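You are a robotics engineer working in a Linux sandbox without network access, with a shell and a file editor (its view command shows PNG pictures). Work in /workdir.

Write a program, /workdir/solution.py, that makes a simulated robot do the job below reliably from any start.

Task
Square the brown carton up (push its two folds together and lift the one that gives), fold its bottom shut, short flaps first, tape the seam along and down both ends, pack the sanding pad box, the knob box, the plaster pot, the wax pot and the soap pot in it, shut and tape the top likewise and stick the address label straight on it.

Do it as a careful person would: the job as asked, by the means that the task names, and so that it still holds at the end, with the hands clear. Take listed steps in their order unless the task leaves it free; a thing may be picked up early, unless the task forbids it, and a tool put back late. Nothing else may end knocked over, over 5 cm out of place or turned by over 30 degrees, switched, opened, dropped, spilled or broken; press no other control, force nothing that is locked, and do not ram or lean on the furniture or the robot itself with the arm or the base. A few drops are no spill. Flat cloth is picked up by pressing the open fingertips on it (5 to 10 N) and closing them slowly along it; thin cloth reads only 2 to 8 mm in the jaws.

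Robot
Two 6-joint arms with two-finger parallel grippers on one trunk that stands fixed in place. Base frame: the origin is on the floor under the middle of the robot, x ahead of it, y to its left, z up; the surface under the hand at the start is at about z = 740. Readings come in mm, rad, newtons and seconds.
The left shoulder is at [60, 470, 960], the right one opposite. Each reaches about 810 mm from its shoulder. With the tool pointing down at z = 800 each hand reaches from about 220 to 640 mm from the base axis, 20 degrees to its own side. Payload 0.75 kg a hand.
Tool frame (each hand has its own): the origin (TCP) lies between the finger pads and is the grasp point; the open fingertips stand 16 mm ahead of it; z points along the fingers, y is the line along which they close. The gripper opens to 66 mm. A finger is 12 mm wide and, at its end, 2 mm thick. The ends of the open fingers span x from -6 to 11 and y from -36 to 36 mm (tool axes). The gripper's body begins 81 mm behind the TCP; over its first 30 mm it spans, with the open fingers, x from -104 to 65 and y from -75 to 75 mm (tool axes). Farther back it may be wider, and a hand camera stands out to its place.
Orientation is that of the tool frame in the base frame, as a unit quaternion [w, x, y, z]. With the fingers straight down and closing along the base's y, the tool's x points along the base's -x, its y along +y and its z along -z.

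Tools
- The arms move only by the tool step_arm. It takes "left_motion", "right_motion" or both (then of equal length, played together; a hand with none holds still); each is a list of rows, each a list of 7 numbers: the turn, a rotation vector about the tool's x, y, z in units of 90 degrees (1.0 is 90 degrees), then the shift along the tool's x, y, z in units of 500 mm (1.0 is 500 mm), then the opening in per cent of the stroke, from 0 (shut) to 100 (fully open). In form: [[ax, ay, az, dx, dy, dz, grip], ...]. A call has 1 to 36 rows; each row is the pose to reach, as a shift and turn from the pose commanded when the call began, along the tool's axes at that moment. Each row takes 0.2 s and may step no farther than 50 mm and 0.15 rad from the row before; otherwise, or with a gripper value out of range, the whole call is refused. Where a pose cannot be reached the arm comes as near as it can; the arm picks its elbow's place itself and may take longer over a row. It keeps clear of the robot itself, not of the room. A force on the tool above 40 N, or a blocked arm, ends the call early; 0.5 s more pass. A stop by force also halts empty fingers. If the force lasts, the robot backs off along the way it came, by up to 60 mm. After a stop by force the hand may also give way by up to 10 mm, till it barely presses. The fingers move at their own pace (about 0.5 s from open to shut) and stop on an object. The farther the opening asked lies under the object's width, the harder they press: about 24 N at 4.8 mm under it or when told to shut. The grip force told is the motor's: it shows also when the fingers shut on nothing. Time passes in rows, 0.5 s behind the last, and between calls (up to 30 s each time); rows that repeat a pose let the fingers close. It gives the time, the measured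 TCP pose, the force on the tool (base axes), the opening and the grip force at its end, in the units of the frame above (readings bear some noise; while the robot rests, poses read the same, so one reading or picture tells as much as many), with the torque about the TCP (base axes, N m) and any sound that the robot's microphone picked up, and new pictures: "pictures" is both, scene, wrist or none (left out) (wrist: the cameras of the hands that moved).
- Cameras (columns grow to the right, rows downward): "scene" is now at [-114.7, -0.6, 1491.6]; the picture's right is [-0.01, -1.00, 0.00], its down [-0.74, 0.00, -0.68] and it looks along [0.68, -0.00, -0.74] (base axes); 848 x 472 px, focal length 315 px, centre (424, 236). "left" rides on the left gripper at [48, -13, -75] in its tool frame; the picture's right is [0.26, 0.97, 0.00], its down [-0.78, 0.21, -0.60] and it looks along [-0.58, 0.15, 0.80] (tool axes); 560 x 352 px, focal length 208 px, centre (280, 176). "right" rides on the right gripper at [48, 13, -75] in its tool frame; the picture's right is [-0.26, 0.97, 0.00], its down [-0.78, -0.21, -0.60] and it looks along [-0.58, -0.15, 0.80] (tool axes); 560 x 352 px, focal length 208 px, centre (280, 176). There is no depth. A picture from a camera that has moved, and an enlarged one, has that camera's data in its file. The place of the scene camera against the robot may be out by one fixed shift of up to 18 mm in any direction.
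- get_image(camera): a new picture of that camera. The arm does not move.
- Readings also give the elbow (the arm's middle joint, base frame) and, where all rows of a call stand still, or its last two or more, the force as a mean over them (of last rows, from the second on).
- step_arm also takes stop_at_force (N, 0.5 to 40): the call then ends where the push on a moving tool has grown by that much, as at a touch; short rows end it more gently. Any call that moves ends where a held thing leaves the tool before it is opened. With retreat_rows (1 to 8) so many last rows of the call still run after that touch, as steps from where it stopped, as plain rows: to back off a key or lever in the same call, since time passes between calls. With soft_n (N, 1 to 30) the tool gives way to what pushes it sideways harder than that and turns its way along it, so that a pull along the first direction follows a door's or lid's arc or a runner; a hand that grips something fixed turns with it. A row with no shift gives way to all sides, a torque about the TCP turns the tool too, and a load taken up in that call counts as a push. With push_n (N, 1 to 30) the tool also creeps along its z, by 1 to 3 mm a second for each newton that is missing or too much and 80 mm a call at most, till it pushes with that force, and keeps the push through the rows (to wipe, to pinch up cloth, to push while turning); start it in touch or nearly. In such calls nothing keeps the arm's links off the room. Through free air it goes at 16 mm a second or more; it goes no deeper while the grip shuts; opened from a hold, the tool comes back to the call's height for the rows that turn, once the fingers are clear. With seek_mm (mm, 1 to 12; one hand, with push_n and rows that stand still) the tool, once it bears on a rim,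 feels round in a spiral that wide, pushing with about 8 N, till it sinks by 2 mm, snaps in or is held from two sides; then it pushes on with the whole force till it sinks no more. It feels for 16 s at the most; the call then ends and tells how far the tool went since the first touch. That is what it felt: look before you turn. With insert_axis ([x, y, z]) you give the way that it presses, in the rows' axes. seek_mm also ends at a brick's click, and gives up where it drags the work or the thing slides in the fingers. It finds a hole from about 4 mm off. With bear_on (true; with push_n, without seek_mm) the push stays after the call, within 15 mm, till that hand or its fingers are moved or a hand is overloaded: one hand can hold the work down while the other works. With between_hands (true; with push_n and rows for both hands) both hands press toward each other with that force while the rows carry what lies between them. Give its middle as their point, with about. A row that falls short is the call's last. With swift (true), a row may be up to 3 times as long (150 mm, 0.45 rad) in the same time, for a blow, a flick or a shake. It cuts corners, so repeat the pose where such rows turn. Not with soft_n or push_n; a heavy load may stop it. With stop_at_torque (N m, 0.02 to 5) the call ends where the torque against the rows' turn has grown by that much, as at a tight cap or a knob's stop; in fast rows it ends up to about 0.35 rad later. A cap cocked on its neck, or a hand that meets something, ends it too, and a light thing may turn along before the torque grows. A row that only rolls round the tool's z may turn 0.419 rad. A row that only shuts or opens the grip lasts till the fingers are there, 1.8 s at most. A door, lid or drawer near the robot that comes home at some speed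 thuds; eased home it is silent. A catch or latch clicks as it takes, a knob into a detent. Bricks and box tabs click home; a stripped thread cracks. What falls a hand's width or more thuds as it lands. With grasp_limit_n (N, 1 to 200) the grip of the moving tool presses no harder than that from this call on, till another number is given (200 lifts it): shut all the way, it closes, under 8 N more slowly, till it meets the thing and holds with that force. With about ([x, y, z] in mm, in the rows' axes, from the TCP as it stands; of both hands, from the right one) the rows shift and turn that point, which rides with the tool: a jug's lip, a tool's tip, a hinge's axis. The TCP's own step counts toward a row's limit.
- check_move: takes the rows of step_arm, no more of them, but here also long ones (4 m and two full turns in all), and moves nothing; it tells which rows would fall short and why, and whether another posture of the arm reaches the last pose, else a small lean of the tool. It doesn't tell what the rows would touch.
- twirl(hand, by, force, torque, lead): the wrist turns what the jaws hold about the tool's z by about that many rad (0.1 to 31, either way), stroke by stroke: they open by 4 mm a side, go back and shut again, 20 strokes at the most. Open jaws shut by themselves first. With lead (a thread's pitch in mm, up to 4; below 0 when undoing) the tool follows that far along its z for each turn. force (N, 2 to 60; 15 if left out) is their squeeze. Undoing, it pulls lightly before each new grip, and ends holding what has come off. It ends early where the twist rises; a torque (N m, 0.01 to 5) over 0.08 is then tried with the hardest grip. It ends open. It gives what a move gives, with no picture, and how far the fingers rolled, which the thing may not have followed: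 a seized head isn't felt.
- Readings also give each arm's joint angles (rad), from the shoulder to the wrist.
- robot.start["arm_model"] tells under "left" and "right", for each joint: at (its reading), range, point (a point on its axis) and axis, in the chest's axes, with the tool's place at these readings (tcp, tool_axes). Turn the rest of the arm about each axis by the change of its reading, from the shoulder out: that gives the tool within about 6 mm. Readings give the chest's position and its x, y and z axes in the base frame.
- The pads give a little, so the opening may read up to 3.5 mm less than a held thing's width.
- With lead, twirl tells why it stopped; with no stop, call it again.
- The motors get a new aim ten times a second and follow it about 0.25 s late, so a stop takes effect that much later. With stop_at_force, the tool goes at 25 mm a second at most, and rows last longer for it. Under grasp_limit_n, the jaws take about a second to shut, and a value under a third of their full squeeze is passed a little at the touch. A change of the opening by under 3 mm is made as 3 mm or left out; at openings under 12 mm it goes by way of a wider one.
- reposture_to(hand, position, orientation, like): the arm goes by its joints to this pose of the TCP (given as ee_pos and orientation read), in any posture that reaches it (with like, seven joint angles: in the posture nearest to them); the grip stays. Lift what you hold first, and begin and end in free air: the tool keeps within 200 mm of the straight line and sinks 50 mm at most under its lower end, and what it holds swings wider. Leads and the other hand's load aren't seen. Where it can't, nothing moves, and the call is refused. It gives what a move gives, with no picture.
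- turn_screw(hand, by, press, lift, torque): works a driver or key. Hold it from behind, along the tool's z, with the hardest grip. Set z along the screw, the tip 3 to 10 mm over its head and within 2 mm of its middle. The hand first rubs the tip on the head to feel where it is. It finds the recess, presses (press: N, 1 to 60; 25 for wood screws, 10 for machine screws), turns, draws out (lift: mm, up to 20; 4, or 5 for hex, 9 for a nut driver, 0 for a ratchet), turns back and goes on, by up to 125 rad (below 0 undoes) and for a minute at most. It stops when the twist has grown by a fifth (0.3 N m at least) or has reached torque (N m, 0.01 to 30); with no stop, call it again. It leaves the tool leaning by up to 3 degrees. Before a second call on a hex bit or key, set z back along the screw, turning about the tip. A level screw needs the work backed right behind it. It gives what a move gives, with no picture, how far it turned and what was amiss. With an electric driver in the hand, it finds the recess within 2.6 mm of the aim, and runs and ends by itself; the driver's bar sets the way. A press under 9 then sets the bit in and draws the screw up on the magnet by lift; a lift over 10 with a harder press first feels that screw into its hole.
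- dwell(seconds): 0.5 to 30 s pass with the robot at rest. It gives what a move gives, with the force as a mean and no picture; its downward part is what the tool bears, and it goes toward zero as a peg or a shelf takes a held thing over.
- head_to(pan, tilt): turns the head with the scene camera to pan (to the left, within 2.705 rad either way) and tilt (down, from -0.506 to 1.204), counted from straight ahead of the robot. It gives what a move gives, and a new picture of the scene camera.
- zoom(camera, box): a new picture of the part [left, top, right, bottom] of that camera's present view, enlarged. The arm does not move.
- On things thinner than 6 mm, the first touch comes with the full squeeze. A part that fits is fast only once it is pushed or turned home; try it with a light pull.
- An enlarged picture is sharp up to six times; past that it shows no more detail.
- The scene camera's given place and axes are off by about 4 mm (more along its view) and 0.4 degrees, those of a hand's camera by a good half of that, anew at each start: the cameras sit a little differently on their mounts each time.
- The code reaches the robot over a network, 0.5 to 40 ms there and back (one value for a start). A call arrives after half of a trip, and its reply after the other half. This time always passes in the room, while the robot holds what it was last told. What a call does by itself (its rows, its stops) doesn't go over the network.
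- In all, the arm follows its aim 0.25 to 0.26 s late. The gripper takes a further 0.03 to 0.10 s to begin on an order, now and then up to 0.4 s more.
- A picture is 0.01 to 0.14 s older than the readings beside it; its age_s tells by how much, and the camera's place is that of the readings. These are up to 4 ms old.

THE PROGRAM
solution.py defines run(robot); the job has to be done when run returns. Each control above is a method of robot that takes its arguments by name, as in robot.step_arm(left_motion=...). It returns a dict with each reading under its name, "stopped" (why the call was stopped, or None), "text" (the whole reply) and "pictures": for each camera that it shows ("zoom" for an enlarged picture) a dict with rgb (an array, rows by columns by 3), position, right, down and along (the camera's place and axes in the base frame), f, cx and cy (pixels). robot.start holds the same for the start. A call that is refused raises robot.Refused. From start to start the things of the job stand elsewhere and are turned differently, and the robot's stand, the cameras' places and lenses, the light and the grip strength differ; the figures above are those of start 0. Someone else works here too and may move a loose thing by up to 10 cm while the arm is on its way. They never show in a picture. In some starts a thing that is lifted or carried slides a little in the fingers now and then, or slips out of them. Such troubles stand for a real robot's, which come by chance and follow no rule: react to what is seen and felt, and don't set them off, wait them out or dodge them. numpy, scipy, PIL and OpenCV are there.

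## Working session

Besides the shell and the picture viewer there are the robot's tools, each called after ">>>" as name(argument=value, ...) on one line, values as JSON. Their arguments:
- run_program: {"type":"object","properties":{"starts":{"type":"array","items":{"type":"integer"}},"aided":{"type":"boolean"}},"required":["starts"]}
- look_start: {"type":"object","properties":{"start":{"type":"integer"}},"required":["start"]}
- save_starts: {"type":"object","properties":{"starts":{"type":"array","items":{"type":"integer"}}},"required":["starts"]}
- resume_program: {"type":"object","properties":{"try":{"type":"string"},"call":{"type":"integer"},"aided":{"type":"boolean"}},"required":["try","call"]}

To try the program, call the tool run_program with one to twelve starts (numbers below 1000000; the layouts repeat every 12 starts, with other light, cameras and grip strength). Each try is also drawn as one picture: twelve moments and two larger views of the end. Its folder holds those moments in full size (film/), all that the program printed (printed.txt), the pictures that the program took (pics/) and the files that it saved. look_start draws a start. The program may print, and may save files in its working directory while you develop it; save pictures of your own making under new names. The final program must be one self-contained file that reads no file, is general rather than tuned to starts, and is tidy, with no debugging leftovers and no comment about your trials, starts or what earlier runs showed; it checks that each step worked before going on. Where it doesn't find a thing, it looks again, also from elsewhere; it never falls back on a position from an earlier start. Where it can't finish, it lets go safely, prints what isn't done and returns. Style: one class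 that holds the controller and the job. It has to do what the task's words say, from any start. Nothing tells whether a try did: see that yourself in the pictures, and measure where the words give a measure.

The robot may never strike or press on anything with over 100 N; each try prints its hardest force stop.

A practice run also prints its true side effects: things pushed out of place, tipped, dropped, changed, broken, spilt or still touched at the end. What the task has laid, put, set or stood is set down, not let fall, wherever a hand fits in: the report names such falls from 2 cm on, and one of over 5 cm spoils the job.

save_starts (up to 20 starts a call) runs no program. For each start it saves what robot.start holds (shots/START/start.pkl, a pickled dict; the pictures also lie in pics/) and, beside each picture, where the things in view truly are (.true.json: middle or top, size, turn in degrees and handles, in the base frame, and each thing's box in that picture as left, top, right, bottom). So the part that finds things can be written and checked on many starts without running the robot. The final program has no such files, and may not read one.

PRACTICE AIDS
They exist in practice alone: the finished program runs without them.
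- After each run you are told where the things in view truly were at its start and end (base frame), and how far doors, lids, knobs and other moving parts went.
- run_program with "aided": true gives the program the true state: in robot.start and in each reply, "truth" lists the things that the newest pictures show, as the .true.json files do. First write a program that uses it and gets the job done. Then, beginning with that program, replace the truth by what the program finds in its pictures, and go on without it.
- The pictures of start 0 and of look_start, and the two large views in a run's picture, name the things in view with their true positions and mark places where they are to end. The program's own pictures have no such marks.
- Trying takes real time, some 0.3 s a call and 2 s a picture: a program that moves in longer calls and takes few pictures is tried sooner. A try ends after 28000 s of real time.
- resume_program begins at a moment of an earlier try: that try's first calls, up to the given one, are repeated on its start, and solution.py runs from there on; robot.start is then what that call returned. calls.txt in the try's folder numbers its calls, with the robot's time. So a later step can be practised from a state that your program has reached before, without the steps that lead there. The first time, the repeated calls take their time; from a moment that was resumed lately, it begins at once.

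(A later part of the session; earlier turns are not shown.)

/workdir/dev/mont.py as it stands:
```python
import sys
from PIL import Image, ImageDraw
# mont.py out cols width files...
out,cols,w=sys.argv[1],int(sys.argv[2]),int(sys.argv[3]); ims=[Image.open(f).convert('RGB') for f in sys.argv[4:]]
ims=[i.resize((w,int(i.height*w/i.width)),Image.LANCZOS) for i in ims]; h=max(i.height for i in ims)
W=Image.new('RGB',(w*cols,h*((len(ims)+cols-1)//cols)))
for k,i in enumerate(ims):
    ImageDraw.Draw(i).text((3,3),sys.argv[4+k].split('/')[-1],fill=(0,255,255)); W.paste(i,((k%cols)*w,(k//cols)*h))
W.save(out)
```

View /workdir/tmp/mbot.png

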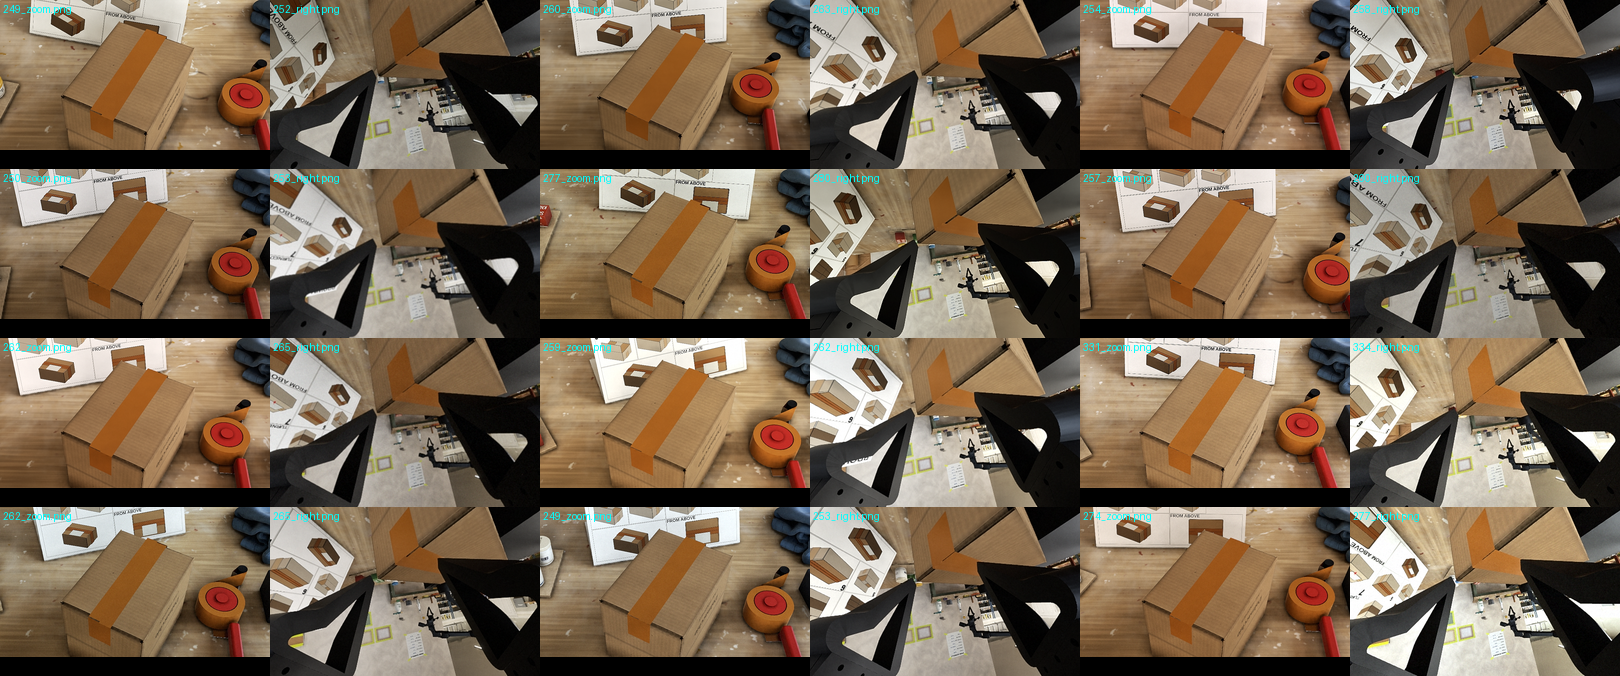

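View /workdir/tmp/mtop.png

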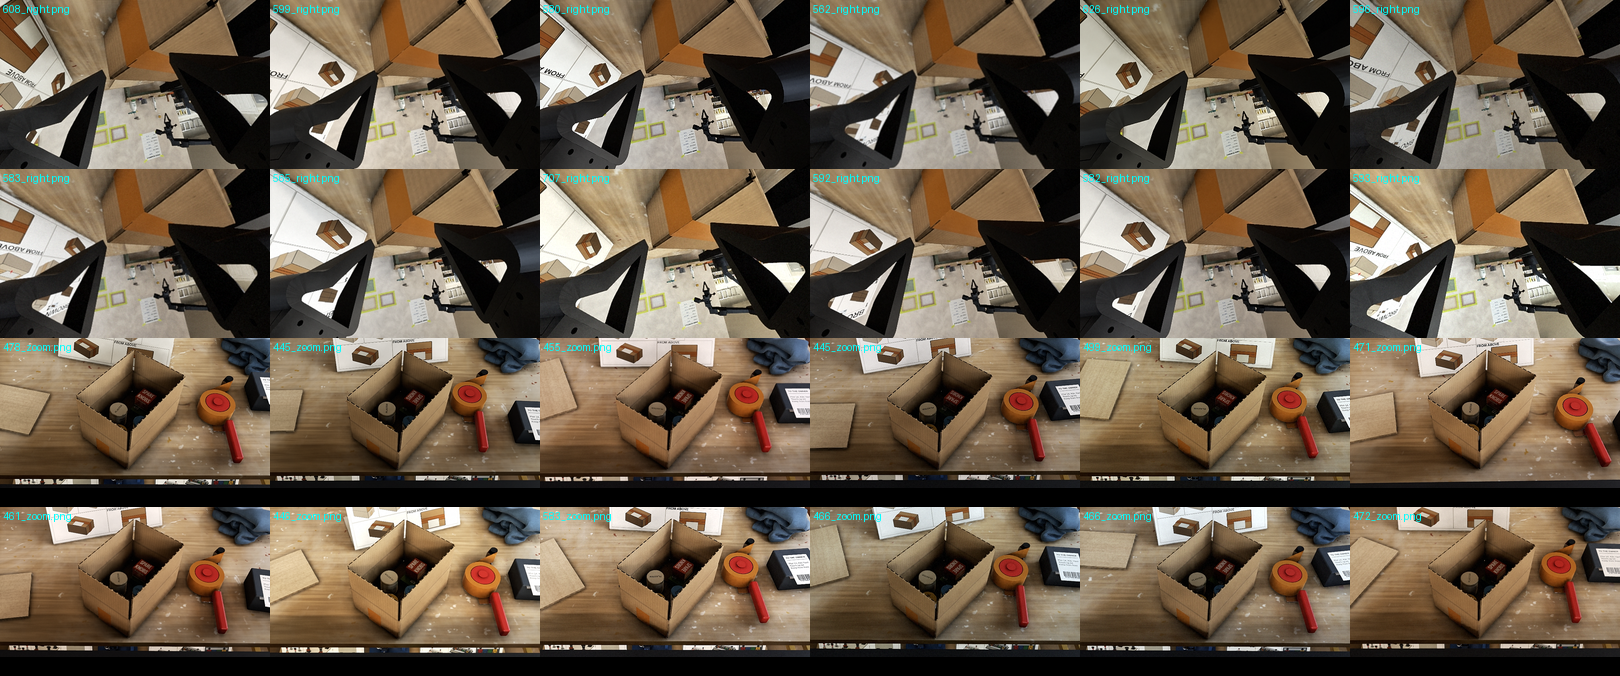

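```bash
cd /workdir && cmp solution.py runs/082_start124/solution.py && echo "identical to the tested file"; grep -n "open(\|truth\|pickle\|imwrite\|\.save(\|^class \|^def run\|^import\|^from" solution.py; python dev/mont.py tmp/m132.png 5 320 $(ls runs/082_start132/pics/*.png | sort -V | awk -F/ '{n=$4+0} n>185 && n<275' | head -15)
```

```text
identical to the tested file
5:import re
6:from collections import namedtuple
7:from contextlib import suppress
8:from itertools import product
9:from types import SimpleNamespace
11:import cv2
12:import numpy as np
13:from scipy.spatial.transform import Rotation
81:class Trouble(Exception):
85:class Stopped(Trouble):
274:class Packer:
1646:def run(robot):
```

View /workdir/tmp/m132.png

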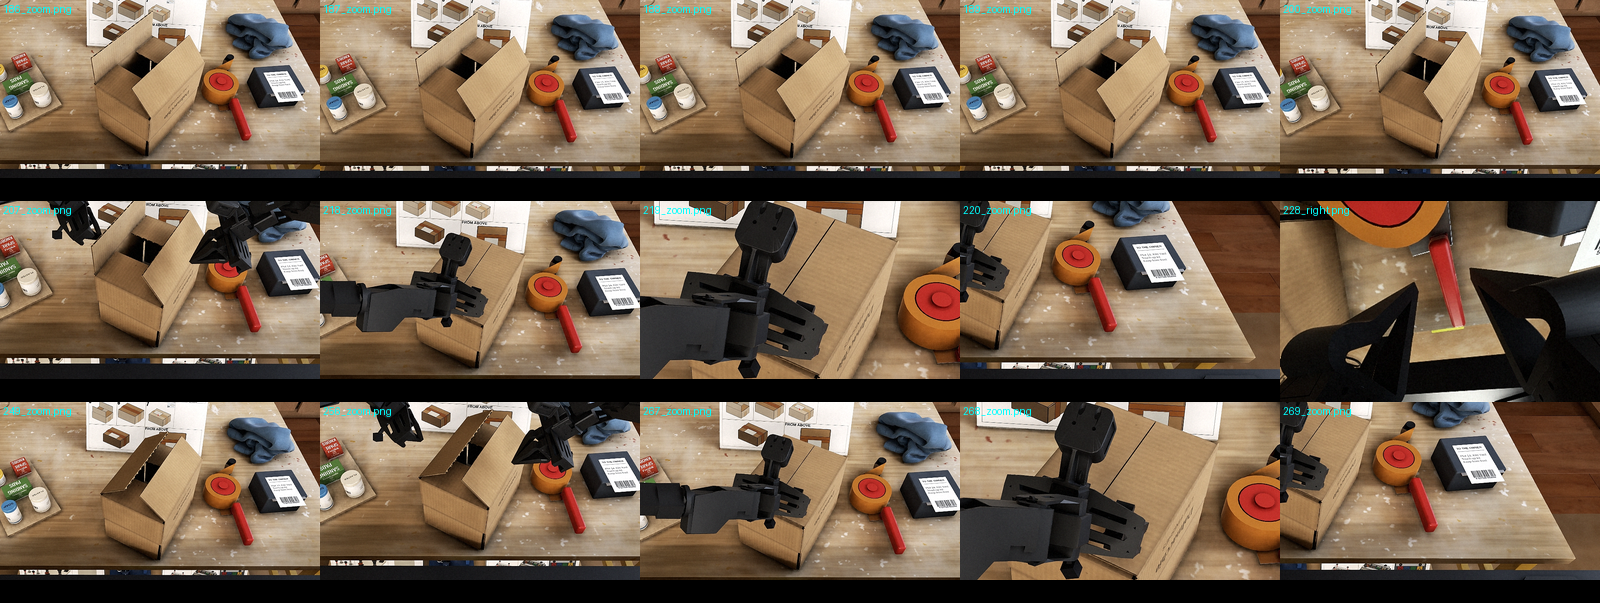

